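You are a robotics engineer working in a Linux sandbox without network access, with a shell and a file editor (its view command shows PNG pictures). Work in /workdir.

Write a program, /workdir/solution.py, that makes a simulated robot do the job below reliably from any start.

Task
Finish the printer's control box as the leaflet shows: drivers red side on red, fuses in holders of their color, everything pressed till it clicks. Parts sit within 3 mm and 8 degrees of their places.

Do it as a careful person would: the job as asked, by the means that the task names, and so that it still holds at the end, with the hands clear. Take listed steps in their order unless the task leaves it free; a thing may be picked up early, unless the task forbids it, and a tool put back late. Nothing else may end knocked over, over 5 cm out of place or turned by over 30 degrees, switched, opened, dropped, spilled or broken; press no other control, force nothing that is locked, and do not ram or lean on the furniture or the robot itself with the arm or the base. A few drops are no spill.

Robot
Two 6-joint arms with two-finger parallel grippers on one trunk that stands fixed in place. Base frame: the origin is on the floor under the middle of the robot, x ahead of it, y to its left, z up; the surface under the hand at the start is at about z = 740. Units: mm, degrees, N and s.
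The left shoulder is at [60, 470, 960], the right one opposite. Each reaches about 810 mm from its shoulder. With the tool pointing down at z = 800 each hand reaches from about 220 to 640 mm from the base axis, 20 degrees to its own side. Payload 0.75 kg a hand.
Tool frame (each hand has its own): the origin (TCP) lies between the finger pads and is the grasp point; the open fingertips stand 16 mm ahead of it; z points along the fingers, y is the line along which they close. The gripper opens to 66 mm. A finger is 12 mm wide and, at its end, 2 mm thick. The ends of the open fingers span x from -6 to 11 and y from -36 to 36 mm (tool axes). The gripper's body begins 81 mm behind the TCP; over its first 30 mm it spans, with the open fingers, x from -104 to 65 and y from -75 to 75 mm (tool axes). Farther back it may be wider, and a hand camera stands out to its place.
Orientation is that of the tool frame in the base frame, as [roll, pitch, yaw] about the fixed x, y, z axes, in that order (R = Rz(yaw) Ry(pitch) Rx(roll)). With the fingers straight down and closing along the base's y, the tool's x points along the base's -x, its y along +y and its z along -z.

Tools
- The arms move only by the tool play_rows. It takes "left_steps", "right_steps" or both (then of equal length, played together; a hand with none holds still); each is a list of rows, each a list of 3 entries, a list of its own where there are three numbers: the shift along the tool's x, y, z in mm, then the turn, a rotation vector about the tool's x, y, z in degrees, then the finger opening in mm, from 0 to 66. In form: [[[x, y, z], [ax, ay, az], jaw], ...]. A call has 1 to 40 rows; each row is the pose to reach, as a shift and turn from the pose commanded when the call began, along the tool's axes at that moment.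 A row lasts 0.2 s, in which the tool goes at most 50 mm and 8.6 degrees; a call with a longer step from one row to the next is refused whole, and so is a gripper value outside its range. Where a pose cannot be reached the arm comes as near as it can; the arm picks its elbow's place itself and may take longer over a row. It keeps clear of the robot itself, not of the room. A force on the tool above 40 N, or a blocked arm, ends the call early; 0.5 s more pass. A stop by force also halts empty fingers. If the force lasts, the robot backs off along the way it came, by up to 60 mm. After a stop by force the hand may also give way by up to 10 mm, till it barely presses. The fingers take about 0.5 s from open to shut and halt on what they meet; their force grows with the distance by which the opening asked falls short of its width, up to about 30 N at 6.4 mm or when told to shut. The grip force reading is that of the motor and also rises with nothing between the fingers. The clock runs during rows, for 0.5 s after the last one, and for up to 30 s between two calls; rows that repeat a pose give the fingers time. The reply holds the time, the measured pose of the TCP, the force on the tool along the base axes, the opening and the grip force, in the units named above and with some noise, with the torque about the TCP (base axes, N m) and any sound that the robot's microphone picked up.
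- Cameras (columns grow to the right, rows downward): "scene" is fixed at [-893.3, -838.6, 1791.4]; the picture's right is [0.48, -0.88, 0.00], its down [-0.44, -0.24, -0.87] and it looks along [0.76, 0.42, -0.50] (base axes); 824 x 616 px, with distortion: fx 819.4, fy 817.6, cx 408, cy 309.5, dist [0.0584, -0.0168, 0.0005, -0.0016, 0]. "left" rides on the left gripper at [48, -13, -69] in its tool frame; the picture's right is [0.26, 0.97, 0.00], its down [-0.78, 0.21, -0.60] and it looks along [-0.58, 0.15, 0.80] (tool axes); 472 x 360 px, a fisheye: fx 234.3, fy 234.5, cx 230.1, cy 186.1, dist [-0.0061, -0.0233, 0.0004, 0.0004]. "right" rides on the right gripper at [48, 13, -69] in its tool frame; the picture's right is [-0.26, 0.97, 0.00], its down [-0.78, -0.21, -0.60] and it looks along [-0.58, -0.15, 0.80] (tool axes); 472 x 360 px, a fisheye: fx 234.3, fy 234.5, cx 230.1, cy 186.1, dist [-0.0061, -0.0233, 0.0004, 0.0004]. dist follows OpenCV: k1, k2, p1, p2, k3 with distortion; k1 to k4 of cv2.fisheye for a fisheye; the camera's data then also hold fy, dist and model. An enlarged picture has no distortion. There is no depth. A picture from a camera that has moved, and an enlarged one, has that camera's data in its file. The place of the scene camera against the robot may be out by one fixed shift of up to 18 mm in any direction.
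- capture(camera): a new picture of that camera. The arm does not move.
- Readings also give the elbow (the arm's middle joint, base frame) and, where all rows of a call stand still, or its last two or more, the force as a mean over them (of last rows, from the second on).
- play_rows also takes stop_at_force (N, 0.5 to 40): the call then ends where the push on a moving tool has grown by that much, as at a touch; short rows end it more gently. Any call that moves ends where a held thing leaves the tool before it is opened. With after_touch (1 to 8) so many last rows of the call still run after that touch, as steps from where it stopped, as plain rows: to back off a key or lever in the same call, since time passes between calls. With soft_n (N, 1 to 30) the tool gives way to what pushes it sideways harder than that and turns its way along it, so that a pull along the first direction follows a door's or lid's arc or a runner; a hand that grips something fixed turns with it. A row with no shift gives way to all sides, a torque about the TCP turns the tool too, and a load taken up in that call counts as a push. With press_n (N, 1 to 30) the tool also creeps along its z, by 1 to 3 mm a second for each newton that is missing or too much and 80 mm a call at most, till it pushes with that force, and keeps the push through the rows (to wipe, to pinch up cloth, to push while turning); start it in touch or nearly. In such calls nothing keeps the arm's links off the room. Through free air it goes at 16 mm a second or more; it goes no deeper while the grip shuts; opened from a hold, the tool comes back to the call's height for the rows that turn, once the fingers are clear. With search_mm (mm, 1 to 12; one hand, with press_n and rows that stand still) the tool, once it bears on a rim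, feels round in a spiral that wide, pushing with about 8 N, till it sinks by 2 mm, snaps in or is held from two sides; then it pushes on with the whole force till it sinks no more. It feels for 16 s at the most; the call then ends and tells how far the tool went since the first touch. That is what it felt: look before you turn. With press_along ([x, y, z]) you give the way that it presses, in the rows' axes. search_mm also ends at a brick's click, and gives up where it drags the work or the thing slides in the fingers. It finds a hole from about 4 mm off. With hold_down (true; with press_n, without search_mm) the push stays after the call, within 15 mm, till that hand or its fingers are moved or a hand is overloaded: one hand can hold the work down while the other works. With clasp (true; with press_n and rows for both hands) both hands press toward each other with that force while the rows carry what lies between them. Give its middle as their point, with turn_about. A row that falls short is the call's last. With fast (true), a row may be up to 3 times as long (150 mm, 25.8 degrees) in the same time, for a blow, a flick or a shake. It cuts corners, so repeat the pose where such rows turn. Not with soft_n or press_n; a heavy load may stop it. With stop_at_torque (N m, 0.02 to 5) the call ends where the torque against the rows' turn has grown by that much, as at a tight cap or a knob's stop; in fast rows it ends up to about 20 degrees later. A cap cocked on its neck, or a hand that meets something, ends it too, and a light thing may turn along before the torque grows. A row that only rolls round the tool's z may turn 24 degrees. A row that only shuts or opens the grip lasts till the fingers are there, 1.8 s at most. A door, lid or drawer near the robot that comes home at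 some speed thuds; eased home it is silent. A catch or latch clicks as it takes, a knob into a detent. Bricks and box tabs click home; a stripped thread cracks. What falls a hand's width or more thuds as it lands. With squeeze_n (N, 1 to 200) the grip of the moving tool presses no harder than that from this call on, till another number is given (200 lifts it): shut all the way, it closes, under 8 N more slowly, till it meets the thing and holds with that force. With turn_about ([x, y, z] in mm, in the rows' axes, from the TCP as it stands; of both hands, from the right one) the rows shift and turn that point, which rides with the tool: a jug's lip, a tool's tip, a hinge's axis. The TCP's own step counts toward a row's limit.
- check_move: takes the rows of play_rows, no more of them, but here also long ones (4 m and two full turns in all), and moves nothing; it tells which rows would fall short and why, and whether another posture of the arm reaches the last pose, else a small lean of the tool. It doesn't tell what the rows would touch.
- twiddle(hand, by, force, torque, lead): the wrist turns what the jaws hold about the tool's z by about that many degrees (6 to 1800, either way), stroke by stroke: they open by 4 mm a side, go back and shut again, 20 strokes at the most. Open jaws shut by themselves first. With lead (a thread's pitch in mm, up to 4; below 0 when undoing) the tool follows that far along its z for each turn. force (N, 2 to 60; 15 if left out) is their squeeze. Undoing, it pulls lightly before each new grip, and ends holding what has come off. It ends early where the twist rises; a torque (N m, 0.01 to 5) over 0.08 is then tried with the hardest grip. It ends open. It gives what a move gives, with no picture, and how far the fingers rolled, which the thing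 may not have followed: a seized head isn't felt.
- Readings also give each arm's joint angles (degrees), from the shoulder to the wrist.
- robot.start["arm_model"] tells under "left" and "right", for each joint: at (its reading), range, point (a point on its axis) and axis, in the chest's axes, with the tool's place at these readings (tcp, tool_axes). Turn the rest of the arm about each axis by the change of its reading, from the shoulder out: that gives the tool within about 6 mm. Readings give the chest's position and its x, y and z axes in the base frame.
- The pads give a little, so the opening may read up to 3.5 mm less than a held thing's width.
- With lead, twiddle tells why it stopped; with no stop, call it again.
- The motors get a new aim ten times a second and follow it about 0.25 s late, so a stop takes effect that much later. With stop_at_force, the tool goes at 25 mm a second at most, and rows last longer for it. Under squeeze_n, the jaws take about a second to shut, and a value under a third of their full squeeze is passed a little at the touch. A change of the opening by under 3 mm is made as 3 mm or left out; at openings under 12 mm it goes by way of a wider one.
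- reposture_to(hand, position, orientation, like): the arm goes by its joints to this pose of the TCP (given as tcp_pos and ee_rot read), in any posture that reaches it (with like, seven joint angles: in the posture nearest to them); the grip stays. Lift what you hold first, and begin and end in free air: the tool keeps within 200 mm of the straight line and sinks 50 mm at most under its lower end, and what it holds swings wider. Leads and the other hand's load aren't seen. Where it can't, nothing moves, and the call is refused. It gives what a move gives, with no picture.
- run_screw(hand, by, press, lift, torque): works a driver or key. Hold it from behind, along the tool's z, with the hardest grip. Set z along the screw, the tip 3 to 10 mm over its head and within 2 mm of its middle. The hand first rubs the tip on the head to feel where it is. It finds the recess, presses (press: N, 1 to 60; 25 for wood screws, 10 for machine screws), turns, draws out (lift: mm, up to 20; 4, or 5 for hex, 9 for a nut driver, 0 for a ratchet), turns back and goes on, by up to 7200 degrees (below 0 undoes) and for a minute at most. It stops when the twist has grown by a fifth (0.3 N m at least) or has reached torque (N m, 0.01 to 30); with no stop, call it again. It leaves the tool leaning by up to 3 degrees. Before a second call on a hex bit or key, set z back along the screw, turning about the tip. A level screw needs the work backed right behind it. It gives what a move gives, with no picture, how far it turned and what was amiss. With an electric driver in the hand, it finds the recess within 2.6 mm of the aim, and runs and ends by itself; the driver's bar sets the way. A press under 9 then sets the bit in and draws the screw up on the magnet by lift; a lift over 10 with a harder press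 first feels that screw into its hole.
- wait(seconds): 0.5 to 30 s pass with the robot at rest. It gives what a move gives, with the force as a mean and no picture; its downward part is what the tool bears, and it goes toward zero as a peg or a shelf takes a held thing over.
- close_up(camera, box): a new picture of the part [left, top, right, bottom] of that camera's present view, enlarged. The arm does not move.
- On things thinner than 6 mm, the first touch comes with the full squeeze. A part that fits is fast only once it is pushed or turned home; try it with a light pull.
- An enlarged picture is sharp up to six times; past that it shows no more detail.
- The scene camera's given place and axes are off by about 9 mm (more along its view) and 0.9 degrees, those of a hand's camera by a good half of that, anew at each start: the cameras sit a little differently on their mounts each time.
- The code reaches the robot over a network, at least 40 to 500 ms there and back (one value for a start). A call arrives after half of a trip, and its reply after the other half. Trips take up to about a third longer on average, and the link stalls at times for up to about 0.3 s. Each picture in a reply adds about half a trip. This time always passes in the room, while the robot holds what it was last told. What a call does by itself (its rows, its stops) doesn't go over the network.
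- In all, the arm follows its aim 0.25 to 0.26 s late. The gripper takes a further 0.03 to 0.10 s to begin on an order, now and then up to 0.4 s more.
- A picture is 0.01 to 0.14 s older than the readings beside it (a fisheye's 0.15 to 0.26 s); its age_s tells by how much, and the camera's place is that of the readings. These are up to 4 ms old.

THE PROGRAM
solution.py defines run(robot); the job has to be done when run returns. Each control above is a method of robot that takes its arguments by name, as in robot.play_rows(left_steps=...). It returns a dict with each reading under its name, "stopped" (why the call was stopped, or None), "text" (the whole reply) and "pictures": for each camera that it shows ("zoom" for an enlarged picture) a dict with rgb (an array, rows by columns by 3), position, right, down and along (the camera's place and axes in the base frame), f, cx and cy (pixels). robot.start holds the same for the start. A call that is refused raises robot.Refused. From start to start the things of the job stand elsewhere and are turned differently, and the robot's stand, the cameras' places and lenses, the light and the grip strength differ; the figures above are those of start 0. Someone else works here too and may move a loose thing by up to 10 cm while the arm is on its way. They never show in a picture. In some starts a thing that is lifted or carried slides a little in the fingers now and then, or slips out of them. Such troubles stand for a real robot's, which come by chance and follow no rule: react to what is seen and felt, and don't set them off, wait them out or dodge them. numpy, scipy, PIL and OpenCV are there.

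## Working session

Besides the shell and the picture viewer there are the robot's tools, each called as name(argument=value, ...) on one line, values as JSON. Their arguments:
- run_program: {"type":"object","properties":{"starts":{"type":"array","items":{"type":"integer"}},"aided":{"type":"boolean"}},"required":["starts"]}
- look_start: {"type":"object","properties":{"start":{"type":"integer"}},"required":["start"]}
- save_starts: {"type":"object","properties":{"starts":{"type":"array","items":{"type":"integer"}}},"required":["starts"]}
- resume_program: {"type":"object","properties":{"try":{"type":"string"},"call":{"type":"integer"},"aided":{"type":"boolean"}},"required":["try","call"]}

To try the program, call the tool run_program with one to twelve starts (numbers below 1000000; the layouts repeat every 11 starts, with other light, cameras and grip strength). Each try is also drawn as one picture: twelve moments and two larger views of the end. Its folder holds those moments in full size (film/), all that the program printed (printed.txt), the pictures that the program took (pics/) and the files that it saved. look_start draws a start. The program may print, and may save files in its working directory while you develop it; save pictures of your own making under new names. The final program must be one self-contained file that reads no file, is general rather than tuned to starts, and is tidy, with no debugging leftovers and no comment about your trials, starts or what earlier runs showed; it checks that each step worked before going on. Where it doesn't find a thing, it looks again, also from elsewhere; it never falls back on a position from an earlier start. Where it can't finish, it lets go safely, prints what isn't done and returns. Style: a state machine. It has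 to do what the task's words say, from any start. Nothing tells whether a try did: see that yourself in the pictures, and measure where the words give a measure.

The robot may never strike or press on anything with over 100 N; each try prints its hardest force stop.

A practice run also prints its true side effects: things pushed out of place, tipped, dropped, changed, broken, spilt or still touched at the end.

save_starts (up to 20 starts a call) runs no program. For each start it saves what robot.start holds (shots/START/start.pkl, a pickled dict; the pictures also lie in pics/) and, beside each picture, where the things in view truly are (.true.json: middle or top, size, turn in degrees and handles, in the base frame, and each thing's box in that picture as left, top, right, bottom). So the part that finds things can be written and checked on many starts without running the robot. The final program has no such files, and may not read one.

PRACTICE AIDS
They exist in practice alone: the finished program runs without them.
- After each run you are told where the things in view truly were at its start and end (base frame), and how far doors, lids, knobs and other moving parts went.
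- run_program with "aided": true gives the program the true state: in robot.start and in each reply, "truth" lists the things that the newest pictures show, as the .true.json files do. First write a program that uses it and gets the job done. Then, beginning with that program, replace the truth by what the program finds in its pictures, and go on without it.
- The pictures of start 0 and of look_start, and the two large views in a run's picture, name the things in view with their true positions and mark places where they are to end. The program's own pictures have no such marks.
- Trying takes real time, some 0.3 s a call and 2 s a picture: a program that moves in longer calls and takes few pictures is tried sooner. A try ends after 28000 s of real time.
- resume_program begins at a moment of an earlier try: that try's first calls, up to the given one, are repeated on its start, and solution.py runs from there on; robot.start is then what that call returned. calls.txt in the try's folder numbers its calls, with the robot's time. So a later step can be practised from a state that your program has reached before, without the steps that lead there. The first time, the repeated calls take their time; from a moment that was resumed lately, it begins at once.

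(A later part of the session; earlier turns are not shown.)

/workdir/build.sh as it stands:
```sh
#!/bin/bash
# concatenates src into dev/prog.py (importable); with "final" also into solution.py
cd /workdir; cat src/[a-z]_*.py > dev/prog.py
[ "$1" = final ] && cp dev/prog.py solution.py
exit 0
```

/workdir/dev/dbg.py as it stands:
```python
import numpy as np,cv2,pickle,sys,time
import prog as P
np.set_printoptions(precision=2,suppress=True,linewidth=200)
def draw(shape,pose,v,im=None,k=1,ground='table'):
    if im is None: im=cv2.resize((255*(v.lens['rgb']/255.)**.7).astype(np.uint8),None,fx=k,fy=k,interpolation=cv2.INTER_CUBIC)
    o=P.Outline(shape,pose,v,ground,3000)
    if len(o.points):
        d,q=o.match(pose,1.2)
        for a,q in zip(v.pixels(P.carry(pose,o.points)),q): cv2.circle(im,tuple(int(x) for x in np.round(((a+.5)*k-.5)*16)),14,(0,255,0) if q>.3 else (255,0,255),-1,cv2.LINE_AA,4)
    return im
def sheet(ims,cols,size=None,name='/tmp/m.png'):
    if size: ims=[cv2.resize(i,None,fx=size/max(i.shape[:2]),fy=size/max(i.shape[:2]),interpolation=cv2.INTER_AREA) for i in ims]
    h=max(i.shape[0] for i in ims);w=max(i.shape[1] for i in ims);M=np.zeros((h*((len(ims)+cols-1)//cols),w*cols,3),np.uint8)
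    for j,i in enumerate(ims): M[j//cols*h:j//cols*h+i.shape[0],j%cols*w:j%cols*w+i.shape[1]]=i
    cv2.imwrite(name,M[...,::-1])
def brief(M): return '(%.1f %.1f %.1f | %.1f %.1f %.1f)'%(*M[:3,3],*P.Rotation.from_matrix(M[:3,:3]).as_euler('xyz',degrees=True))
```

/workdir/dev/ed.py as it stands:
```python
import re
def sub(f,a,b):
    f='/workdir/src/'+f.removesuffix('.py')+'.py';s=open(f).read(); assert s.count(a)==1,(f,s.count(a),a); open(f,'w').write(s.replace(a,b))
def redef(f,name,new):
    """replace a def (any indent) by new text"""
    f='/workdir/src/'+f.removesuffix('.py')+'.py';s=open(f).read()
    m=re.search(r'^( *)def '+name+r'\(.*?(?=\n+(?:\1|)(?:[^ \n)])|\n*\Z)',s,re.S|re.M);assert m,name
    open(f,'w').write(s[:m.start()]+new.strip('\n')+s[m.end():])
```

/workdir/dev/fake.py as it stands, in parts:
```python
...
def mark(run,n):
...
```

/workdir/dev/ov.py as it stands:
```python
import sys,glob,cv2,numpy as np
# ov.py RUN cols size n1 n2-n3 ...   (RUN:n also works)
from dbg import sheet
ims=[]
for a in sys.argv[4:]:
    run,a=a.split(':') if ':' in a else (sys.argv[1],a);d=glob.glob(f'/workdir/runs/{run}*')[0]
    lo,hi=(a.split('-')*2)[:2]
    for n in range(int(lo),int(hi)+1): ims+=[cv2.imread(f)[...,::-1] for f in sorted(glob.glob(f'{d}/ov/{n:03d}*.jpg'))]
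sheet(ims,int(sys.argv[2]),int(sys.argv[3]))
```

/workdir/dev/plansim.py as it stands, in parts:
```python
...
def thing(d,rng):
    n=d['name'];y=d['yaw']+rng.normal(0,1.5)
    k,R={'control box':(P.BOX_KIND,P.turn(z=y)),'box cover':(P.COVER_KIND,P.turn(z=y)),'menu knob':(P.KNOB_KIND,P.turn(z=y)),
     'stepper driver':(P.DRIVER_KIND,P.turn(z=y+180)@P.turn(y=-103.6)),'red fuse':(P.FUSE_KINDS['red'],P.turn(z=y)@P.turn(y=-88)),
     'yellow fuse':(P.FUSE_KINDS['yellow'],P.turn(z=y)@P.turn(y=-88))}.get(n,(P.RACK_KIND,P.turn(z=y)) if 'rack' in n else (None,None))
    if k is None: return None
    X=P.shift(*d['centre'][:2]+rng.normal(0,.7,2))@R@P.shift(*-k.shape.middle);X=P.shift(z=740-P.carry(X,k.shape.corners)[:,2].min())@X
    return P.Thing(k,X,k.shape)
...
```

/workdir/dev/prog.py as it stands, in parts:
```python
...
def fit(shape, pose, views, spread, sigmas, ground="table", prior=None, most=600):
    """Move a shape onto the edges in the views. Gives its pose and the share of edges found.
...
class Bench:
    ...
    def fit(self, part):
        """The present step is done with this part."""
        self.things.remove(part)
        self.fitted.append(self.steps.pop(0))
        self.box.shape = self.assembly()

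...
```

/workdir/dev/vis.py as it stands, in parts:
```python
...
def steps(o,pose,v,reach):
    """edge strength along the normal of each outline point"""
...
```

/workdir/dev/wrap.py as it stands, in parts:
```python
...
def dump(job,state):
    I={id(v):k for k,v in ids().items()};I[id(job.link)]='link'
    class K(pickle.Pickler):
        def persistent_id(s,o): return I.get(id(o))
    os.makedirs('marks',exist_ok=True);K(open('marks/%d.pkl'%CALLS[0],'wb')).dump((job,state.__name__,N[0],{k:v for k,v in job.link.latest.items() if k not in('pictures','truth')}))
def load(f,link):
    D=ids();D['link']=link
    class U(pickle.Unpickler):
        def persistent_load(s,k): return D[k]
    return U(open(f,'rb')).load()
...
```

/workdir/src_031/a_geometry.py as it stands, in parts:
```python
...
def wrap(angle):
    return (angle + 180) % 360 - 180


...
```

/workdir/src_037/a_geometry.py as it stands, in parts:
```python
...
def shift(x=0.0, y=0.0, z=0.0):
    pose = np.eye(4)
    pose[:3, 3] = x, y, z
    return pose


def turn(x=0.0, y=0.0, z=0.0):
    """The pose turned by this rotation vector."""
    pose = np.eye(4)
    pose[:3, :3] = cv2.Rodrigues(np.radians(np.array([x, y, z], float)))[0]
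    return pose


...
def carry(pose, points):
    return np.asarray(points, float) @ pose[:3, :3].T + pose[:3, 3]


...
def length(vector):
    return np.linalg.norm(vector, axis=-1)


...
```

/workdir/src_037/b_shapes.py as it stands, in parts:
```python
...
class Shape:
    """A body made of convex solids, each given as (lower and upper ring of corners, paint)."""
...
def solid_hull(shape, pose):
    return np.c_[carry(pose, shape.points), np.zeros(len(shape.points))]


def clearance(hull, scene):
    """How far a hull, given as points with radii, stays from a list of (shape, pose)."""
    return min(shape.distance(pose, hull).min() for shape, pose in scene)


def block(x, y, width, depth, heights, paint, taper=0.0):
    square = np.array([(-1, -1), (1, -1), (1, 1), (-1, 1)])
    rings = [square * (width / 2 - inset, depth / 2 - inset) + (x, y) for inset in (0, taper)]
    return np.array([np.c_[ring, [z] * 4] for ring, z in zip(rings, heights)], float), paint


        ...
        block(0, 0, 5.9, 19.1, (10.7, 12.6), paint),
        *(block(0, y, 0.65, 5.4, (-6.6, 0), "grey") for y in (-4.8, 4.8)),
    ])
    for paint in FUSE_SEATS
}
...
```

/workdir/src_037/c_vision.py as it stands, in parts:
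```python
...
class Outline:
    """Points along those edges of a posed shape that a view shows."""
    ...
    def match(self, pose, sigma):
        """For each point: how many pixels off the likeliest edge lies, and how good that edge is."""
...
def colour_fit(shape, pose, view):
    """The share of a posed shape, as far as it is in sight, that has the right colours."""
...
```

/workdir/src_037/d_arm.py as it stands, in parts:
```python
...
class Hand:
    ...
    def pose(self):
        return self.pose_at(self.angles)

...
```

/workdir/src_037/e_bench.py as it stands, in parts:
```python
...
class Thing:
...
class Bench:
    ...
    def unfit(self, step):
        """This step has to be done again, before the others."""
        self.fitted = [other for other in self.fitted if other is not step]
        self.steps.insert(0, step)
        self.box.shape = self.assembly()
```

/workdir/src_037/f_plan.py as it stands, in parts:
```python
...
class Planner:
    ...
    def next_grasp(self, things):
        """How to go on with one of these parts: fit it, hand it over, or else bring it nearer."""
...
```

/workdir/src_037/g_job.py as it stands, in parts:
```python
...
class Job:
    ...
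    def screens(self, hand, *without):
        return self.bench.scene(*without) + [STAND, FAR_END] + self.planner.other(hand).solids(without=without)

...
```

```bash
cd /workdir; f(){ grep -v "glide\|line_up\|push\|sight_part\|^CHOOSE\|^RECOVER\|^PLAN\|^SEARCH" runs/037_start$1/log.txt | cut -c1-110 | sed 's/ real[0-9]*//; s/ F \[.*//' ; }; f 49 | sed -n '527,546p'; echo; f 49 | sed -n '253,300p' | grep -v "measure_hold (";sed -n '/^KNOB = /,/^RACK/p' src/b_shapes.py; cd dev; python3 ov.py 037_start45 5 360 206 207 209-212 216
```

```text
   INJECT drop yellow fuse [2.4 0.2] z 16
   TRUE yellow fuse [ 373. -254.  796.] yaw 17.0 tilt 180
!! align: the right hand has lost the yellow fuse
   #317 c791 inspect BOX+ 0.77 (383.6 -222.5 739.9 | -0.3 -0.1 -93.7)
   #318 c792 identify FUSEy 0.72 (371.8 -254.8 791.3 | 3.2 0.2 -163.5)
   #319 c792 identify FUSEy 0.74 (375.2 -255.6 791.3 | -12.6 -21.2 19.6)
   plan right fit yellow fuse (371.7 -254.6 795.3 | -179.8 -3.2 -73.5) tilt 3 skew 0 w 5.9 19.9 slide None
PICK c792 t2093
   #320 c794 inspect FUSEy 0.58 (373.4 -254.8 787.7 | 3.8 1.3 -162.9)
   close_on c798 right miss [-0.1  0.3  1.1  0.2  0.3  0. ] w 4.1
   TRUE yellow fuse [ 367. -257.  827.] yaw 16.0 tilt 180
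   #321 c800 measure_hold FUSEy 0.31 (367.7 -257.2 819.2 | 4.3 1.7 -163.2)
   measure_hold (0.1 0.0 2.9 | 179.7 0.2 90.0) w 4.1
OFFER c800 t2121
   TRUE yellow fuse [ 399. -292.  852.] yaw -94.0 tilt 177
   TRUE yellow fuse [ 398. -293.  851.] yaw -94.0 tilt 177
   #322 c803 inspect BOX+ 0.64 (382.5 -222.3 741.1 | 0.1 -0.3 -93.9)
ALIGN c803 t2135
   #325 c806 fit FUSEy 0.43 (401.4 -292.0 813.8 | -2.5 0.8 84.7)
   measure_seating c806 [ 0.4  0.3 18.6 -2.9  0.9 -1.6]

   INJECT pop
   TRUE control box [ 392. -155.  784.] yaw -100.0 tilt 0
   TRUE stepper driver [425. -97. 800.] yaw -100.0 tilt 0
   TRUE stepper driver [ 410. -180.  800.] yaw -101.0 tilt 0
   TRUE red fuse [ 405. -205.  798.] yaw -97.0 tilt 2
AUDIT c428 t1104
   #157 c431 inspect BOX+ 0.70 (392.4 -155.8 739.7 | -0.2 -0.2 -99.7)
   #158 c432 audit BOX+ 0.69 (392.6 -156.1 740.6 | -0.3 -0.2 -99.6)
   #159 c432 fit DRIVER 0.75 (425.2 -97.6 795.6 | -0.4 -0.3 -99.5)
   #160 c433 audit BOX+ 0.69 (392.3 -156.1 740.9 | -0.3 -0.2 -99.7)
   #161 c433 fit DRIVER 0.78 (420.3 -125.3 795.8 | -0.4 -0.4 -99.7)
   #162 c434 audit BOX+ 0.68 (392.9 -155.9 740.2 | -0.2 -0.2 -99.8)
   #163 c434 fit DRIVER 0.73 (416.0 -152.7 795.3 | -0.2 -0.4 -99.6)
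   #164 c435 audit BOX+ 0.72 (392.9 -155.9 740.4 | -0.3 -0.2 -99.7)
   #165 c435 fit DRIVER 0.70 (411.4 -180.2 795.8 | -0.2 -0.2 -99.9)
   #166 c436 audit BOX+ 0.73 (393.2 -155.9 740.1 | -0.3 -0.2 -99.8)
   #167 c436 fit FUSEr 0.26 (407.2 -205.7 796.8 | -0.3 -0.3 -99.7)
!! audit: a red fuse has come loose
   plan right fit red fuse (406.5 -205.6 800.7 | -179.8 -0.2 170.3) tilt 0 skew 0 w 5.9 19.9 slide None
PICK c439 t1127
   #168 c441 inspect FUSEr 0.43 (406.4 -205.5 794.3 | -0.9 -0.3 -96.5)
   #169 c441 identify FUSEr 0.38 (403.1 -205.6 800.5 | 4.3 5.1 83.7)
   #170 c441 identify FUSEr 0.43 (404.9 -203.3 796.2 | 12.6 8.5 -96.3)
!! pick: the red fuse is not where it was
   #171 c447 inspect BOX+ 0.76 (392.4 -155.8 740.4 | -0.2 -0.1 -99.7)
   #172 c452 inspect BOX+ 0.67 (392.3 -155.0 740.8 | -0.0 0.0 -99.9)
   #173 c453 identify FUSEr 0.37 (402.8 -199.7 801.1 | -2.4 5.6 -98.7)
   #174 c453 identify FUSEr 0.53 (413.6 -220.9 792.4 | -29.8 42.1 80.1)
!! plan: no way to get at the red fuse
   #175 c459 inspect BOX+ 0.77 (392.4 -155.5 740.2 | -0.2 -0.0 -99.7)
   #176 c464 inspect BOX+ 0.68 (392.4 -154.8 740.7 | -0.0 0.1 -99.9)
   #177 c465 identify FUSEr 0.38 (402.3 -199.1 801.4 | -2.0 7.6 -99.7)
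   #178 c465 identify FUSEr 0.51 (414.0 -218.1 789.7 | -21.9 34.0 84.1)
   plan right move red fuse (417.8 -218.5 794.6 | -146.0 0.0 150.1) tilt 34 skew 24 w 4.9 19.9 slide None
PICK c465 t1215
   #179 c468 inspect FUSEr 0.62 (406.3 -219.3 790.2 | -18.2 37.6 86.9)
   TRUE stepper driver [ 412. -180.  800.] yaw -100.0 tilt 0
   TRUE red fuse [ 402. -205.  800.] yaw -98.0 tilt 16
   c473 heard pop
   close_on c473 right miss [ 0.4  3.8  0.5 -0.5  0.2  0.6] w 15.8
   TRUE control box [ 384. -165.  795.] yaw -101.0 tilt 9
   TRUE stepper driver [ 408. -160.  811.] yaw -101.0 tilt 9
   TRUE stepper driver [ 413. -133.  806.] yaw -101.0 tilt 9
   TRUE stepper driver [ 418. -106.  802.] yaw -101.0 tilt 9
   TRUE stepper driver [ 402. -187.  815.] yaw -101.0 tilt 9
   TRUE red fuse [ 392. -212.  818.] yaw -100.0 tilt 17
   TRUE stepper driver [ 413. -133.  807.] yaw -101.0 tilt 9
   TRUE stepper driver [ 418. -105.  802.] yaw -101.0 tilt 9
KNOB = Shape([
    drum(0, 0, (12.1, 12.2), (0, 14.5), "orange"),
    drum(0, 0, (12.2, 11.0), (14.5, 18), "orange"),
    drum(0, 0, (3.2, 3.2), (-0.1, 1), "black", 12),
])
RACK = Shape([block(0, 0, 90, 40, (0, 3), "white"), *(block(x, 0, 9, 23, (3, 12), "white") for x in (-22, 22))])
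```

View /tmp/m.png

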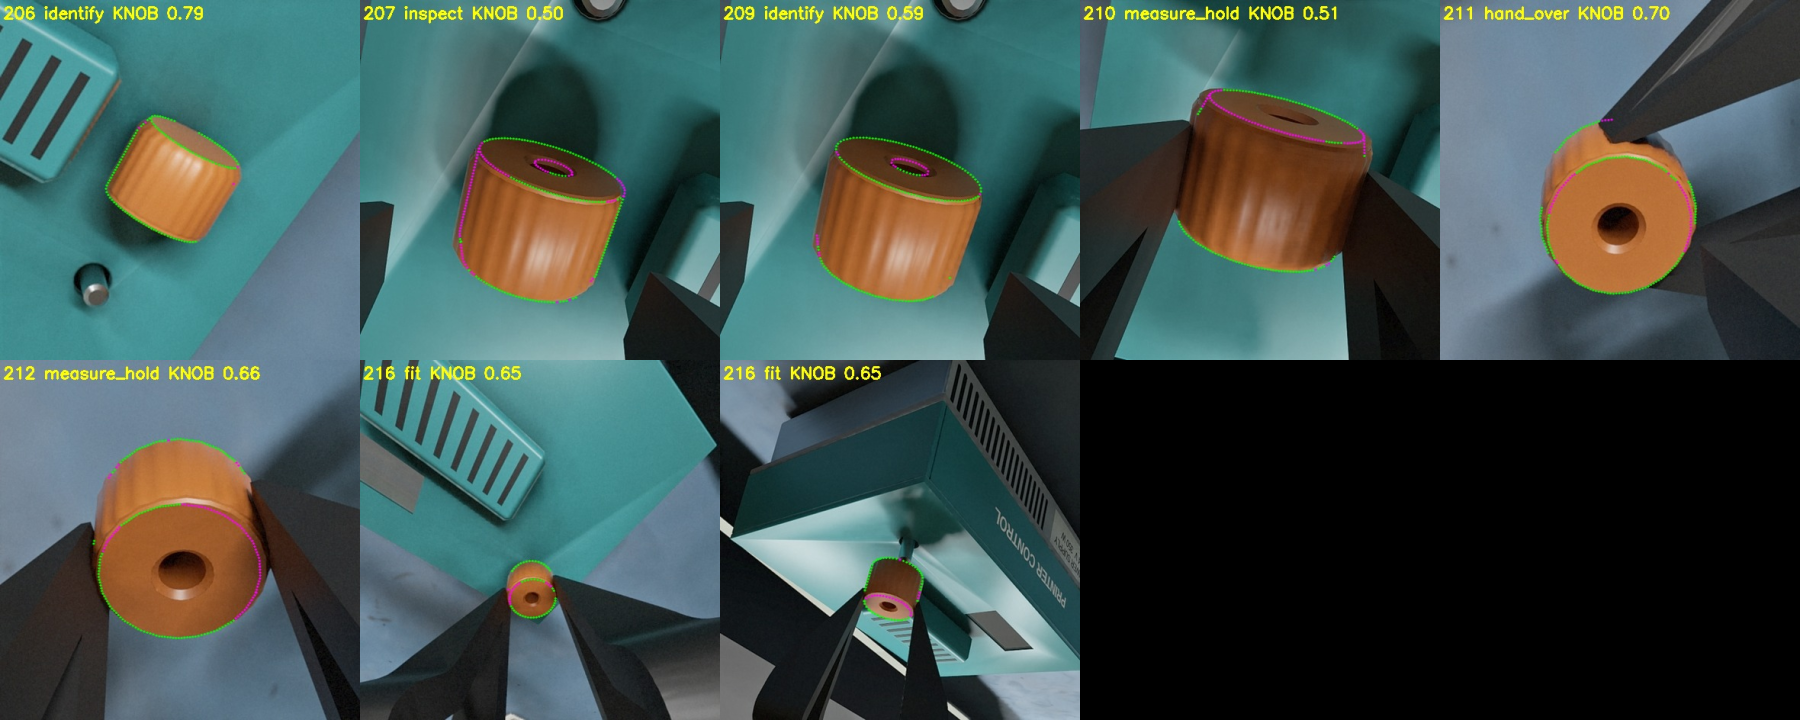

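```bash
cd /workdir/dev; python3 ov.py 037_start49 5 360 167 168 173 174 179 318 320 321 325
```

```text
(no output)
```

View /tmp/m.png

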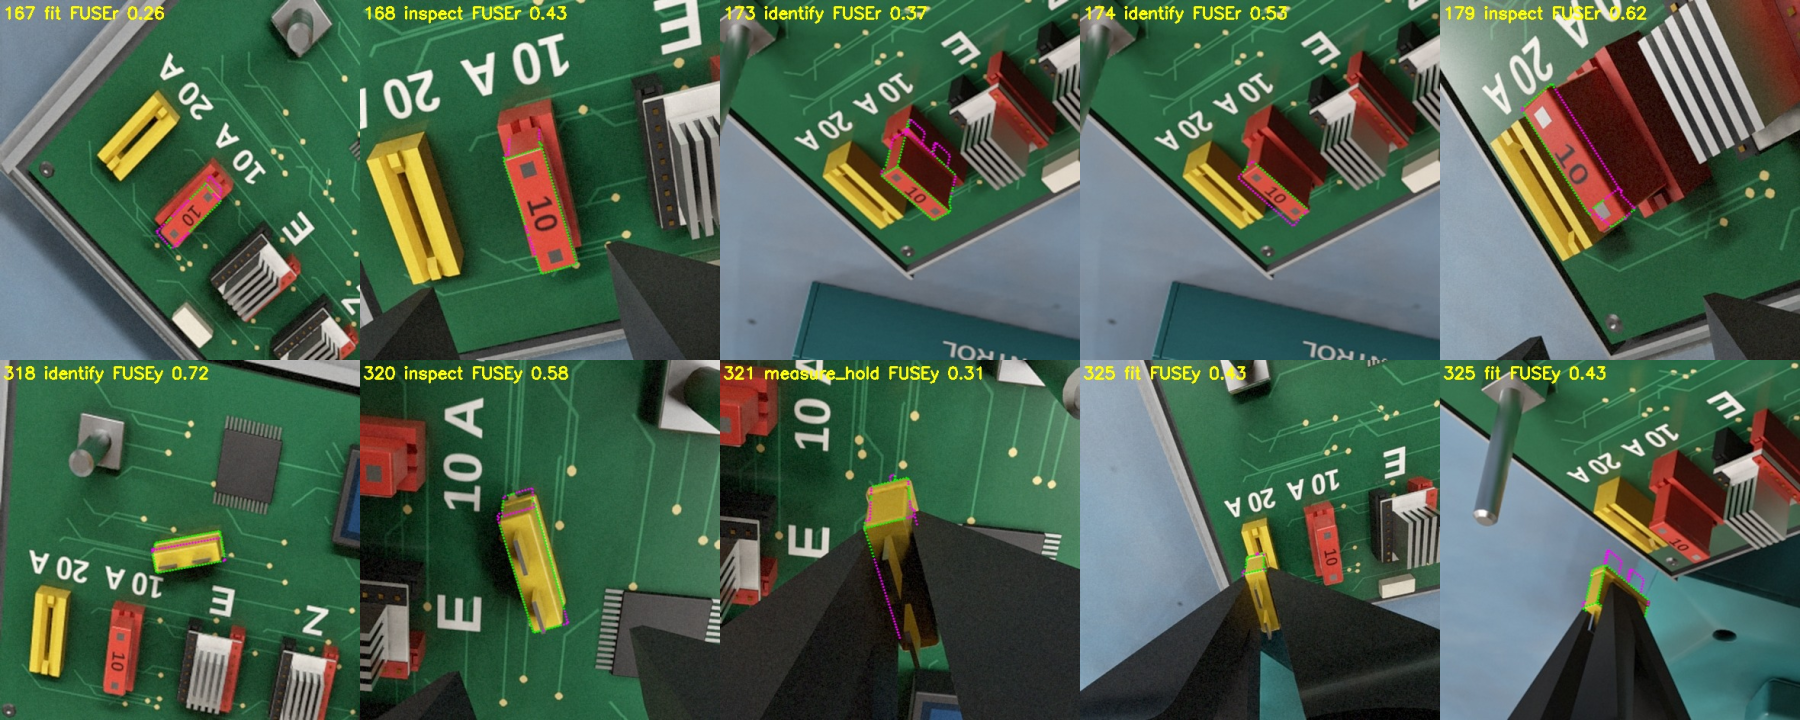

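```bash
cd /workdir
sed -n 1,100p src/b_shapes.py; grep -c "heard pop" runs/036*/log.txt | tr '\n' ' '
```

```text
# ---------------------------------------------------------------------------------------------
# Solid models
# ---------------------------------------------------------------------------------------------

TABLE = 740.0

# Each paint as (log brightness, red - green, yellow - blue), and how far each of these strays.
PAINTS = {
    "red": ((-0.5, 1.15, 0.68), (0.45, 0.28, 0.16)),
    "yellow": ((0.05, 0.2, 0.92), (0.4, 0.09, 0.17)),
    "gold": ((-0.45, 0.27, 0.52), (0.45, 0.18, 0.25)),
    "orange": ((0.0, 0.64, 0.78), (0.3, 0.13, 0.13)),
    "green": ((-0.72, -0.6, 0.12), (0.33, 0.23, 0.09)),
    "teal": ((-0.25, -0.63, -0.36), (0.4, 0.11, 0.09)),
    "navy": ((-0.75, -0.29, -0.55), (0.25, 0.1, 0.18)),
    "white": ((0.35, 0.02, 0.05), (0.35, 0.06, 0.09)),
    "grey": ((-0.1, -0.01, 0.01), (0.55, 0.07, 0.1)),
    "black": ((-1.35, 0.0, 0.01), (0.42, 0.1, 0.12)),
    "table": ((-0.15, -0.19, -0.25), (0.45, 0.07, 0.1)),
    "slate": ((-0.5, -0.15, -0.21), (0.4, 0.08, 0.11)),
    "any": ((-0.1, 0.0, 0.0), (0.62, 0.6, 0.6)),
    "hidden": ((0.0, 0.0, 0.0), (9.0, 9.0, 9.0)),
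}
PAINT = {name: index for index, name in enumerate(PAINTS)}
TONE, STRAY = (np.array([paint[i] for paint in PAINTS.values()], np.float32) for i in (0, 1))


def contrast_signs():
    """For each pair of paints, which way each colour channel surely steps between them."""
    level = np.exp(TONE[:, :1])
    mean = level * np.c_[np.ones(len(TONE)), TONE[:, 1:]]
    stray = np.hypot(mean * STRAY[:, :1], level * STRAY * [0, 1, 1])
    step = mean[:, None] - mean[None]
    return np.sign(step) * (np.abs(step) > np.hypot(stray[:, None], stray[None]))


CONTRAST = contrast_signs()


class Shape:
    """A body made of convex solids, each given as (lower and upper ring of corners, paint)."""

    def __init__(self, solids):
        self.solids = list(solids)
        normals, offsets, first, paints, edges, beside, smooth = [], [], [], [], [], [], []
        for (low, high), paint in self.solids:
            count, base = len(low), len(normals)
            after = (np.arange(count) + 1) % count
            caps = [np.cross(ring, ring[after]).sum(0) for ring in (low, high)]
            normal = np.r_[np.cross(high[after] - low, high - low[after]), caps]
            centre = np.r_[(low + high + low[after] + high[after]) / 4, [low.mean(0), high.mean(0)]]
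            outward = np.sign((normal * (centre - centre[-2:].mean(0))).sum(1))
            normal *= (outward / length(normal))[:, None]
            first.append(base)
            normals += list(normal)
            offsets += list((normal * centre).sum(1))
            paints += [PAINT[paint]] * (count + 2)
            for i in range(count):
                edges += [(low[i], low[after[i]]), (high[i], high[after[i]]), (low[i], high[i])]
                beside += [(base + i, base + j) for j in (count, count + 1, (i - 1) % count)]
                smooth += [False, False, count > 8]
        self.normal, self.offset, self.first, self.paint = map(np.array, (normals, offsets, first, paints))
        self.edges, self.beside, self.smooth = map(np.array, (edges, beside, smooth))
        self.solid = np.repeat(np.arange(len(first)), np.diff(first + [len(normals)]))
        self.corners = self.edges[:, 0]
        self.middle = (self.corners.min(0) + self.corners.max(0)) / 2
        self.radius = length(self.corners - self.middle).max()
        self.large = self.radius > 80
        along = [np.linspace(a, b, 2 + int(length(b - a) / self.radius * 5)) for a, b in self.edges]
        points = np.concatenate(along)
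        self.points = points[np.unique((points / self.radius * 12).round(), axis=0, return_index=True)[1]]

    def distance(self, pose, hull):
        """How far, at the least, each ball of a hull stays outside the shape."""
        points = carry(inverse(pose), hull[:, :3])
        apart = length(points - self.middle) - self.radius
        near = apart - hull[:, 3] < 60
        if near.any():
            apart[near] = np.maximum.reduceat(points[near] @ self.normal.T - self.offset, self.first, 1).min(1)
        return apart - hull[:, 3]

    def cast(self, pose, eye, rays):
        """For unit rays from the eye: how far each goes till it meets the shape, and which face."""
        eye, rays = carry(inverse(pose), eye), rays @ pose[:3, :3]
        depth, face = np.full(len(rays), np.inf), np.zeros(len(rays), int)
        near = np.flatnonzero(length(np.cross(rays, self.middle - eye)) < self.radius)
        for batch in np.array_split(near, 1 + len(near) // 2000) if len(near) else ():
            slope = (rays[batch] @ self.normal.T).astype(np.float32)
            slope[slope == 0] = 1e-9
            reach = (self.offset - self.normal @ eye).astype(np.float32) / slope
            enter = np.where(slope < 0, reach, -np.inf)
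            inside = np.maximum.reduceat(enter, self.first, 1)
            outside = np.minimum.reduceat(np.where(slope > 0, reach, np.inf), self.first, 1)
            inside[(inside > outside) | (inside < 0)] = np.inf
            depth[batch] = inside.min(1)
            face[batch] = np.where(self.solid == inside.argmin(1)[:, None], enter, -np.inf).argmax(1)
        return depth, face


def cast(scene, eye, rays, ground="table"):
runs/036_start33/log.txt:0 runs/036_start34/log.txt:0 runs/036_start35/log.txt:0 runs/036_start36/log.txt:0 runs/036_start37/log.txt:1 runs/036_start38/log.txt:0 runs/036_start39/log.txt:0 runs/036_start40/log.txt:0 runs/036_start41/log.txt:0 runs/036_start42/log.txt:0 runs/036_start43/log.txt:1 
```

```bash
cd /workdir/dev; cat > t_pad.py <<'E'
import glob,numpy as np,prog as P,wrap,re
def fuse(paint,y,s,c='grey'):
    return P.Shape(P.FUSES[paint].solids+[P.block(0,v,s,s,(12,12.65),c) for v in(-y,y)])
cases=[]
for f in sorted(glob.glob('../runs/036_start3[345]/rec/*.pkl'))+['../runs/037_start49/rec/168.pkl']:
    fn,who,a,k,r=wrap.load(f,None)
    if a[0] in P.FUSES.values() and who in('sight_part','inspect') and r[0][2,2]>.9:
        views=a[3] if fn=='best_fit' else [a[2]]
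        if views[0].screens and np.ptp(views[0].screens[0][0].corners[:,1])>0: cases.append(('red' if a[0] is P.FUSES['red'] else 'yellow',r[0],views))
print(len(cases))
for y in(6.4,6.7,7,7.3):
    row=[]
    for s in(1.8,2.1,2.4,2.7):
        S={c:fuse(c,y,s) for c in P.FUSES};t=0
        for c,X,views in cases:
            for v in views:
                o=P.Outline(S[c],X,v,'any',1500);m=(o.points[:,2]>12.62)
                if m.any(): t+=(o.match(X,1.2)[1]*o.weight)[m].sum()/s
        row.append(round(t))
    print(y,row)
E
OMP_NUM_THREADS=1 python3 t_pad.py
```

```text
31
6.4 [142, 145, 113, 96]
6.7 [185, 200, 158, 129]
7 [219, 250, 192, 138]
7.3 [203, 230, 177, 131]
```

```bash
cd /workdir/dev; python3 - <<'E'
from ed import sub,redef
sub('../src/b_shapes.py','''        *(block(0, y, 0.65, 5.4, (-6.6, 0), "grey") for y in (-4.8, 4.8)),
''','''        *(block(0, y, 0.65, 5.4, (-6.6, 0), "grey") for y in (-4.8, 4.8)),
        *(block(0, y, 2, 2, (12, 12.65), "grey") for y in (-7.1, 7.1)),
''')
E
cd ..; ./build.sh; cd dev; cat > t_twin.py <<'E'
import glob,numpy as np,prog as P,wrap,re,pickle,sys
TW={'DRIVER':P.turn(z=180),'KNOB':P.shift(z=18)@P.turn(x=180),'FUSE':P.shift(z=12.6)@P.turn(x=180)}
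def support(shape,pose,views,sig):
    os=[P.Outline(shape,pose,v,'any',1500) for v in views];os=[o for o in os if len(o.points)]
    return sum((o.match(pose,sig)[1])@o.weight for o in os),sum(o.weight.sum() for o in os)
out=[]
for f in sorted(glob.glob('../runs/037_start%s/rec/*.pkl'%sys.argv[1])):
    fn,who,a,k,r=wrap.load(f,None);sh=a[0];n=wrap.name(sh)[:4] if sh is not P.DRIVER else 'DRIVER'
    if n not in TW or r[1]<0.25: continue
    if n=='DRIVER' and int(f[-7:-4])%3: continue
    views=a[3] if fn=='best_fit' else [a[2]]
    res=[]
    for X in(r[0],r[0]@TW[n]):
        X,s=P.fit(sh,X,views,(1,1,1,3,3,3),(4,2.5,1.2),'any',None,400)
        res.append((s,*support(sh,X,views,1.5),*support(sh,X,views,3),np.mean([P.colour_fit(sh,X,v) for v in views])))
    out.append((f[12:19]+'/'+f[-7:-4],n,who,np.array(res)))
pickle.dump(out,open('/tmp/twin%s.pkl'%sys.argv[2],'wb'))
E
(OMP_NUM_THREADS=1 python3 t_twin.py '4[4-9]' a &  OMP_NUM_THREADS=1 python3 t_twin.py '5[0-4]' b; wait)
cat > t_twin2.py <<'E'
import pickle,numpy as np
D=pickle.load(open('/tmp/twina.pkl','rb'))+pickle.load(open('/tmp/twinb.pkl','rb'))
for kind in('KNOB','FUSE','DRIVER'):
  for grp in (('measure_hold','hand_over'),('inspect',),('sight_part',)):
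    L=[]
    for name,n,who,r in D:
        if n!=kind or who not in grp: continue
        m=((r[1,3]-.4*r[1,4])-(r[0,3]-.4*r[0,4]))/(r[:,4].max()+10)
        L.append((m,r[1,5]-r[0,5],name))
    L.sort(reverse=True);m=np.array([l[0] for l in L]);c=np.array([l[1] for l in L])
    print(kind,grp[0],len(L),'edge pct',np.percentile(m,(5,50,90)).round(2),'col',np.percentile(c,(5,50,90)).round(2));print('    ',' '.join('%s:%.2f,%.2f'%(n[5:],m,c) for m,c,n in L[:9]))
E
python3 t_twin2.py
```

```text
KNOB measure_hold 40 edge pct [-0.25 -0.15 -0.04] col [-0.08 -0.06 -0.01]
     45/211:0.11,0.00 45/289:0.05,-0.01 45/212:0.04,-0.03 45/210:0.01,-0.01 54/227:-0.05,-0.07 47/039:-0.05,-0.08 48/050:-0.06,-0.07 50/227:-0.07,-0.08 54/226:-0.08,0.01
KNOB inspect 23 edge pct [-0.19 -0.04 -0.02] col [-0.08 -0.07 -0.02]
     47/217:-0.01,-0.07 44/247:-0.02,-0.08 50/217:-0.02,-0.07 45/207:-0.02,0.00 47/037:-0.03,-0.07 48/237:-0.03,-0.06 54/216:-0.03,-0.09 47/211:-0.04,-0.07 53/031:-0.04,-0.07
KNOB sight_part 101 edge pct [-0.14  0.06  0.09] col [-0.04 -0.    0.  ]
     45/367:0.10,-0.00 45/385:0.10,-0.00 45/228:0.10,-0.00 45/382:0.10,-0.00 45/370:0.10,-0.00 45/379:0.10,-0.00 45/353:0.10,-0.00 45/388:0.10,-0.00 45/359:0.09,0.00
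FUSE measure_hold 198 edge pct [-0.47 -0.26 -0.06] col [-0.38 -0.12  0.  ]
     49/396:0.18,-0.05 49/407:0.16,0.04 49/332:0.12,-0.06 49/373:0.09,-0.08 46/185:0.07,0.04 49/359:0.07,0.04 46/149:0.05,-0.02 46/260:0.04,-0.01 46/176:0.04,-0.05
FUSE inspect 99 edge pct [-0.4  -0.28 -0.02] col [-0.36 -0.2  -0.02]
     46/183:0.29,0.02 46/148:0.22,0.01 49/320:0.19,-0.01 49/358:0.17,-0.01 48/193:0.09,-0.03 49/355:0.01,-0.07 46/261:0.00,-0.02 54/138:-0.00,-0.18 54/177:-0.02,-0.10
FUSE sight_part 162 edge pct [-0.24 -0.14  0.08] col [-0.12 -0.02  0.07]
     49/325:0.26,0.07 49/336:0.21,0.09 49/377:0.19,0.09 49/400:0.18,0.10 49/363:0.16,0.12 49/411:0.16,0.13 49/328:0.14,0.01 49/342:0.12,-0.07 49/395:0.11,0.00
DRIVER measure_hold 66 edge pct [-0.06 -0.01  0.01] col [-0.28 -0.17 -0.09]
     46/096:0.05,-0.05 48/126:0.04,-0.05 53/108:0.03,-0.20 44/087:0.02,-0.20 47/090:0.02,-0.17 46/033:0.01,-0.20 53/111:0.01,-0.24 51/051:0.00,-0.07 44/036:0.00,-0.15
DRIVER inspect 26 edge pct [-0.06 -0.02  0.  ] col [-0.31 -0.2  -0.18]
     44/231:0.01,-0.19 44/102:0.00,-0.16 53/063:0.00,-0.27 54/054:0.00,-0.23 51/198:-0.01,-0.18 50/090:-0.01,-0.18 51/138:-0.01,-0.20 46/117:-0.01,-0.20 44/042:-0.01,-0.29
DRIVER sight_part 76 edge pct [-0.04 -0.02 -0.  ] col [-0.21 -0.15 -0.11]
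     48/078:0.02,-0.18 48/075:0.01,-0.12 50/126:0.01,-0.16 48/120:0.00,-0.21 53/093:0.00,-0.14 50/123:-0.00,-0.15 51/087:-0.00,-0.18 51/093:-0.00,-0.15 48/123:-0.00,-0.14
```

```bash
cd /workdir/dev; cat > t_twin2.py <<'E'
import pickle,numpy as np
D=pickle.load(open('/tmp/twina.pkl','rb'))+pickle.load(open('/tmp/twinb.pkl','rb'))
for kind,bad in(('KNOB',('45',)),('FUSE',('46','49')),('DRIVER',())):
  for grp in (('measure_hold','hand_over'),('inspect',),('sight_part',)):
    L=[]
    for name,n,who,r in D:
        if n!=kind or who not in grp or name[5:7] in bad: continue
        m=((r[1,3]-.4*r[1,4])-(r[0,3]-.4*r[0,4]))/(r[:,4].max()+10)+.5*(r[1,5]-r[0,5])
        L.append((m,r[0,0],name))
    L.sort(reverse=True)
    print(kind,grp[0],len(L),' '.join('%s:%.2f(%.2f)'%(n[5:],m,c) for m,c,n in L[:5]))
E
python3 t_twin2.py; cd /workdir; f(){ grep -v "glide\|line_up\|push\|sight_part\|^CHOOSE\|^RECOVER\|^PLAN\|^SEARCH" runs/037_start$1/log.txt | cut -c1-110 | sed 's/ real[0-9]*//; s/ F \[.*//' ; }; f 51 | sed -n '/INJECT drop red/,$p' | head -22; f 48 | grep -B6 -A3 "#193"
```

```text
KNOB measure_hold 32 54/226:-0.07(0.53) 54/227:-0.08(0.50) 47/039:-0.09(0.61) 48/050:-0.10(0.60) 50/227:-0.10(0.52)
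KNOB inspect 20 54/224:-0.04(0.51) 47/217:-0.05(0.58) 44/247:-0.06(0.52) 50/217:-0.06(0.49) 48/237:-0.06(0.56)
KNOB sight_part 28 44/264:-0.03(0.68) 44/261:-0.06(0.75) 44/276:-0.06(0.64) 44/270:-0.08(0.69) 50/241:-0.08(0.58)
FUSE measure_hold 137 53/201:0.00(0.60) 47/176:-0.07(0.71) 45/144:-0.13(0.68) 53/144:-0.14(0.64) 54/171:-0.14(0.77)
FUSE inspect 77 48/193:0.08(0.32) 44/196:-0.05(0.35) 44/157:-0.06(0.32) 44/189:-0.06(0.46) 54/177:-0.07(0.43)
FUSE sight_part 78 44/208:-0.09(0.49) 45/135:-0.13(0.59) 53/215:-0.13(0.61) 53/168:-0.13(0.49) 44/174:-0.14(0.58)
DRIVER measure_hold 66 46/096:0.02(0.52) 48/126:0.01(0.49) 46/054:-0.03(0.60) 51/051:-0.03(0.52) 50/093:-0.04(0.51)
DRIVER inspect 26 44/102:-0.08(0.80) 44/231:-0.08(0.75) 51/198:-0.10(0.64) 50/090:-0.10(0.54) 46/030:-0.10(0.73)
DRIVER sight_part 76 48/075:-0.05(0.55) 49/051:-0.06(0.59) 53/093:-0.07(0.65) 48/072:-0.07(0.47) 53/090:-0.07(0.65)
   INJECT drop red fuse [ 2.2 -5.2] z 19
   TRUE red fuse [405. 215. 799.] yaw 157.0 tilt 68
!! align: the left hand has lost the red fuse
   #184 c478 inspect BOX+ 0.71 (445.3 226.6 739.9 | 0.1 -0.2 157.9)
   #185 c479 identify FUSEr 0.77 (399.3 216.8 795.8 | 21.4 -86.8 134.5)
   plan left move red fuse (402.5 215.3 794.6 | -178.8 -8.0 155.7) tilt 8 skew 0 w 18.4 32.4 slide None
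PICK c479 t1106
   #186 c481 inspect FUSEr 0.80 (400.5 215.9 794.6 | 13.3 -84.1 145.9)
   TRUE stepper driver [497. 181. 800.] yaw 157.0 tilt 0
   TRUE stepper driver [445. 202. 800.] yaw 160.0 tilt 0
   TRUE red fuse [391. 248. 789.] yaw 113.0 tilt 88
   close_on c485 left miss [-0.   3.9  1.1 -0.3  0.2  0.1] w 20.2
   TRUE control box [441. 224. 784.] yaw 158.0 tilt 0
   TRUE stepper driver [466. 190. 800.] yaw 158.0 tilt 0
   TRUE stepper driver [492. 180. 800.] yaw 157.0 tilt 0
   TRUE stepper driver [440. 201. 800.] yaw 160.0 tilt 0
   TRUE stepper driver [414. 210. 803.] yaw 162.0 tilt 5
   TRUE red fuse [387. 249. 789.] yaw 112.0 tilt 88
   c486 heard pop
   c486 stopped stopped in row 5 (left hand): the held thing left the tool; the commanded pose is now the meas
!! pick: the left hand stopped: stopped in row 5 (left hand): the held thing left the tool; the commanded pose
AUDIT c490 t1140
!! pick: the right hand stopped: stopped in row 4 (right hand): the held thing left the tool; the commanded po
   #190 c513 inspect BOX+ 0.44 (388.0 -154.5 739.2 | 2.3 -0.0 -6.8)
   #191 c514 identify FUSEy 0.72 (413.5 -190.4 788.5 | 3.3 -0.2 88.1)
   #192 c514 identify FUSEy 0.78 (417.5 -189.7 790.4 | -31.7 -4.4 88.9)
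   plan right fit yellow fuse (415.4 -189.9 793.8 | 174.8 31.6 176.2) tilt 32 skew 0 w 5.9 19.9 slide None
PICK c514 t1341
   #193 c516 inspect FUSEy 0.42 (416.8 -189.9 787.4 | -32.0 -2.9 88.9)
   #194 c516 identify FUSEy 0.45 (423.1 -191.7 794.0 | 176.3 -1.8 -92.3)
   #195 c516 identify FUSEy 0.48 (422.4 -191.6 795.5 | 169.8 -1.5 -92.0)
!! pick: the yellow fuse can't be gripped as it lies
```

```bash
cd /workdir; f(){ grep -v "glide\|line_up\|push\|sight_part\|^CHOOSE\|^RECOVER\|^SEARCH" runs/037_start$1/log.txt | cut -c1-120 | sed 's/ real[0-9]*//; s/ F \[.*//' ; }; f 51 | sed -n '/^AUDIT c490/,$p' | grep -v "audit BOX\|TRUE step\|TRUE contr" | sed -n '8,60p'; cat dev/fake.py | head -30
```

```text
   #196 c501 inspect BOX+ 0.70 (439.1 224.4 739.6 | -0.0 -0.3 158.7)
   #197 c502 identify FUSEr 0.84 (383.5 252.1 787.3 | -119.2 -88.3 -128.3)
PLAN c502 t1157
   plan left fit driver (411.8 211.2 804.0 | 179.6 0.0 158.6) tilt 0 skew 0 w 14 28.0 slide None
PICK c502 t1157
   #198 c504 inspect DRIVER 0.64 (411.5 209.2 799.6 | 2.9 -3.6 161.8)
   close_on c507 left miss [0.1 0.5 0.4 0.1 0.2 0.1] w 12.8
OFFER c507 t1173
   #199 c509 inspect BOX+ 0.64 (437.4 223.7 742.3 | -0.6 0.2 158.5)
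ALIGN c509 t1178
   #202 c511 fit DRIVER 0.64 (412.2 210.0 798.4 | 4.0 -5.3 160.4)
   measure_seating c511 [-0.2  0.3  3.2  4.2 -4.9  1.9]
   #205 c515 fit DRIVER 0.68 (413.0 210.4 812.4 | -0.4 0.4 158.3)
   measure_seating c515 [-8.2  1.7 17.1 -0.3  0.5  0.2]
   #208 c521 fit DRIVER 0.61 (406.4 214.9 803.5 | -0.5 -0.4 158.4)
   measure_seating c521 [-0.4 -0.2  8.2 -0.3 -0.1  0.2]
   #211 c524 fit DRIVER 0.66 (406.1 215.6 796.0 | -0.3 -0.8 158.6)
   measure_seating c524 [-0.1 -0.5  1.1 -0.2 -0.6  0.4]
PRESS c524 t1209
   c526 heard snap
RELEASE c527 t1217
   #214 c531 fit DRIVER 0.74 (405.7 215.4 795.3 | 0.3 -0.7 158.8)
   measure_seating c531 [ 0.1  0.  -0.   0.4 -0.4  0.7]
PLAN c531 t1221
   plan left move red fuse (387.2 250.4 788.4 | 179.2 0.0 -121.5) tilt 1 skew 36 w 19.2 45.2 slide None
PICK c531 t1221
   #215 c534 inspect FUSEr 0.77 (378.7 258.5 787.3 | 58.4 -89.8 53.8)
!! pick: the red fuse can't be gripped as it lies
PLAN c538 t1288
!! plan: no way to get at the red fuse
   #216 c544 inspect BOX+ 0.70 (433.5 228.9 740.0 | -0.0 -0.1 158.1)
   #217 c545 identify FUSEr 0.83 (377.3 257.4 787.3 | -50.9 -87.9 162.9)
PLAN c545 t1320
!! plan: no way to get at the red fuse
   #218 c550 inspect BOX+ 0.70 (433.3 228.9 739.9 | -0.2 -0.2 158.1)
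   #219 c551 identify FUSEr 0.85 (377.0 257.5 787.7 | -126.5 -88.1 -121.6)
PLAN c551 t1349
   plan left move red fuse (380.7 255.7 788.8 | 178.9 0.0 -122.0) tilt 1 skew 36 w 19.2 45.2 slide None
PICK c551 t1349
   #220 c553 inspect FUSEr 0.79 (378.8 258.5 787.4 | 116.1 -89.7 -3.9)
!! pick: the red fuse can't be gripped as it lies
PLAN c557 t1412
!! plan: no way to get at the red fuse
   #221 c563 inspect BOX+ 0.69 (433.4 229.4 739.8 | -0.1 -0.2 158.1)
   #222 c564 identify FUSEr 0.84 (377.2 257.9 787.2 | -85.8 -88.8 -162.3)
PLAN c564 t1443
!! plan: no way to get at the red fuse
   #223 c569 inspect BOX+ 0.71 (432.9 228.8 739.6 | 0.1 -0.3 158.0)
   #224 c570 identify FUSEr 0.82 (377.0 257.9 786.9 | -115.7 -87.5 -132.2)
PLAN c570 t1473
   plan left move red fuse (378.1 255.1 788.0 | 178.9 0.0 -133.8) tilt 1 skew 24 w 19.2 41.2 slide None
PICK c570 t1473
   #225 c572 inspect FUSEr 0.75 (379.3 258.2 787.4 | 143.0 -89.2 -30.7)
"""offline: load a mark with a kinematic-only link"""
import wrap,prog as P,numpy as np,dbg
from dbg import brief
class Stop(Exception): pass
class Fake:
    def __init__(s): s.clicked=s.popped=False;s.moves=[]
    def call(s,n,**a):
        if n in('close_up','capture'): raise Stop
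        return dict(stopped=None,text='')
def mark(run,n):
    L=Fake();job,st,k,L.latest=wrap.load('/workdir/runs/%s/marks/%d.pkl'%(run,n),L)
    wrap.upgrade(job)
    def play(h,path,jaw=None,rest=0):
        h.jaw=h.jaw if jaw is None else jaw
        L.moves.append((h,h.angles,list(path)))
        if len(path):
            h.aim=path[-1];X=h.forward(h.aim)@P.inverse(P.TIP)
            L.latest[h.side+'_tcp_pos']=X[:3,3];L.latest[h.side+'_ee_rot']=P.Rotation.from_matrix(X[:3,:3]).as_euler('xyz',degrees=True)
        if not h.load: L.latest[h.side+'_grip_width']=h.jaw
    P.Hand.play=play
    return job,st,L
wrap.log=lambda *a:None
```

```bash
cd /workdir/dev; python3 ov.py 037_start51 4 450 185 186 215 217
```

```text
(no output)
```

View /tmp/m.png

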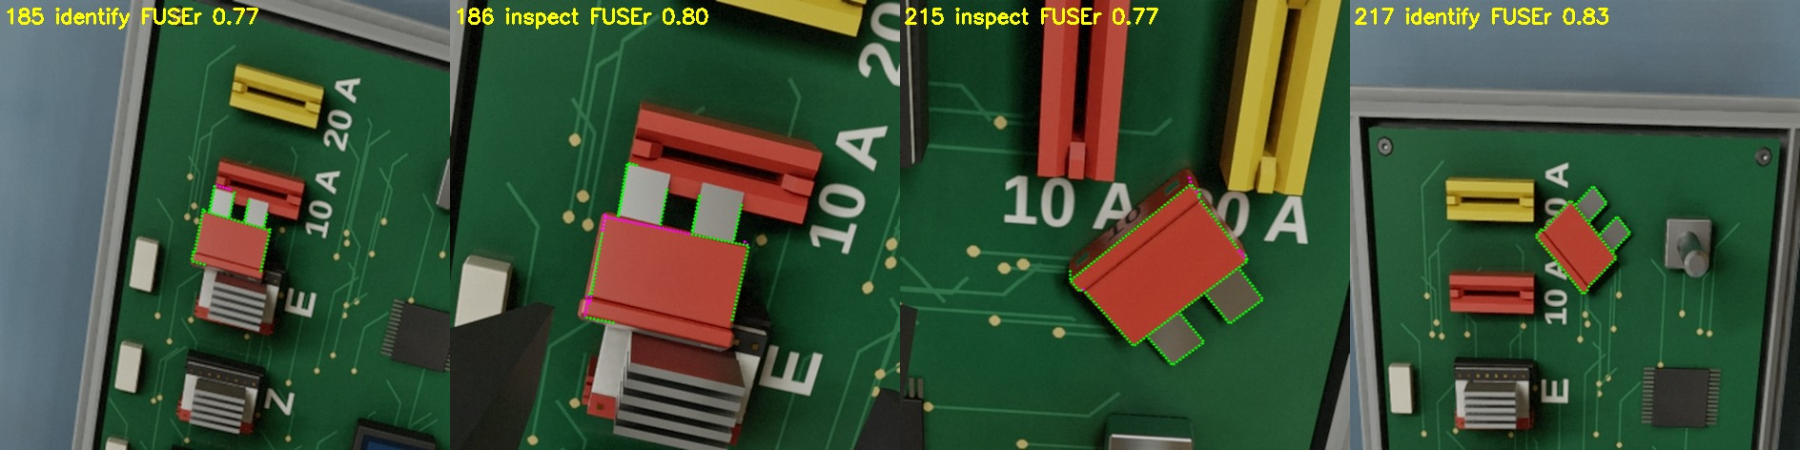

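```bash
cd /workdir/dev; cat > t_box.py <<'E'
import sys,time,numpy as np,fake,prog as P
job,st,L=fake.mark('037_start51',531);B=job.bench;pl=job.planner;pl.unrest=.1
rng=np.random.default_rng(1);which=sys.argv[1]
for t in B.all(P.FUSE_KINDS['red']): B.things.remove(t)
kind=P.FUSE_KINDS['red'] if which=='f' else P.DRIVER_KIND
if which=='d':
    for s in B.fitted[:1:-1]: B.unfit(s)
box=B.box;seat=B.steps[0][1][:3,3];res=[];t0=time.time()
while len(res)<int(sys.argv[2]):
    rest=kind.rests[rng.choice(len(kind.rests),p=(.6,.2,.2,0) if which=='f' else (.3,.3,.1,.1,0,.2))]
    X=P.turn(z=rng.uniform(0,360))@rest@P.shift(*-kind.shape.middle)
    xy=seat[:2]+rng.normal(0,18,2)
    X=P.shift(*xy,P.BOARD_TOP+.1-P.carry(X,kind.shape.corners)[:,2].min())@X
    h=P.solid_hull(kind.shape,X);
    if P.clearance(np.c_[h[:,:2],np.maximum(h[:,2],48.6),0*h[:,3]],[(box.shape,P.shift())])<0 or abs(h[:,0]).max()>85 or abs(h[:,1]).max()>55: continue
    th=P.Thing(kind,box.pose@X,kind.shape);B.things.append(th)
    g=pl.next_grasp([th]);B.things.remove(th)
    res.append('-' if g is None else g.use[0]+('%d'%P.length(P.gap(g.thing.pose,g.pose@g.hold)[3:])))
    if g is None: print(' none',xy.round(),fake.brief(X))
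print(which,' '.join(res),'none',res.count('-'),'%.0fs'%(time.time()-t0))
E
(OMP_NUM_THREADS=1 python3 t_box.py f 30 > /tmp/f.txt & OMP_NUM_THREADS=1 python3 t_box.py d 30 > /tmp/d.txt; wait); cat /tmp/f.txt /tmp/d.txt
```

```text
f m0 p12 m0 m0 m0 m0 m0 m0 m0 m0 m0 m0 m0 m0 p0 m0 m0 m12 m0 m12 m0 m0 m0 m0 m0 m0 m0 m0 m0 m12 none 0 96s
d m0 m0 m0 m0 m0 m0 m12 m0 m0 m0 m0 m0 m0 m0 m0 m0 m12 m0 m0 m0 m0 m0 m0 m0 m0 m0 m0 m0 m0 m0 none 0 43s
```

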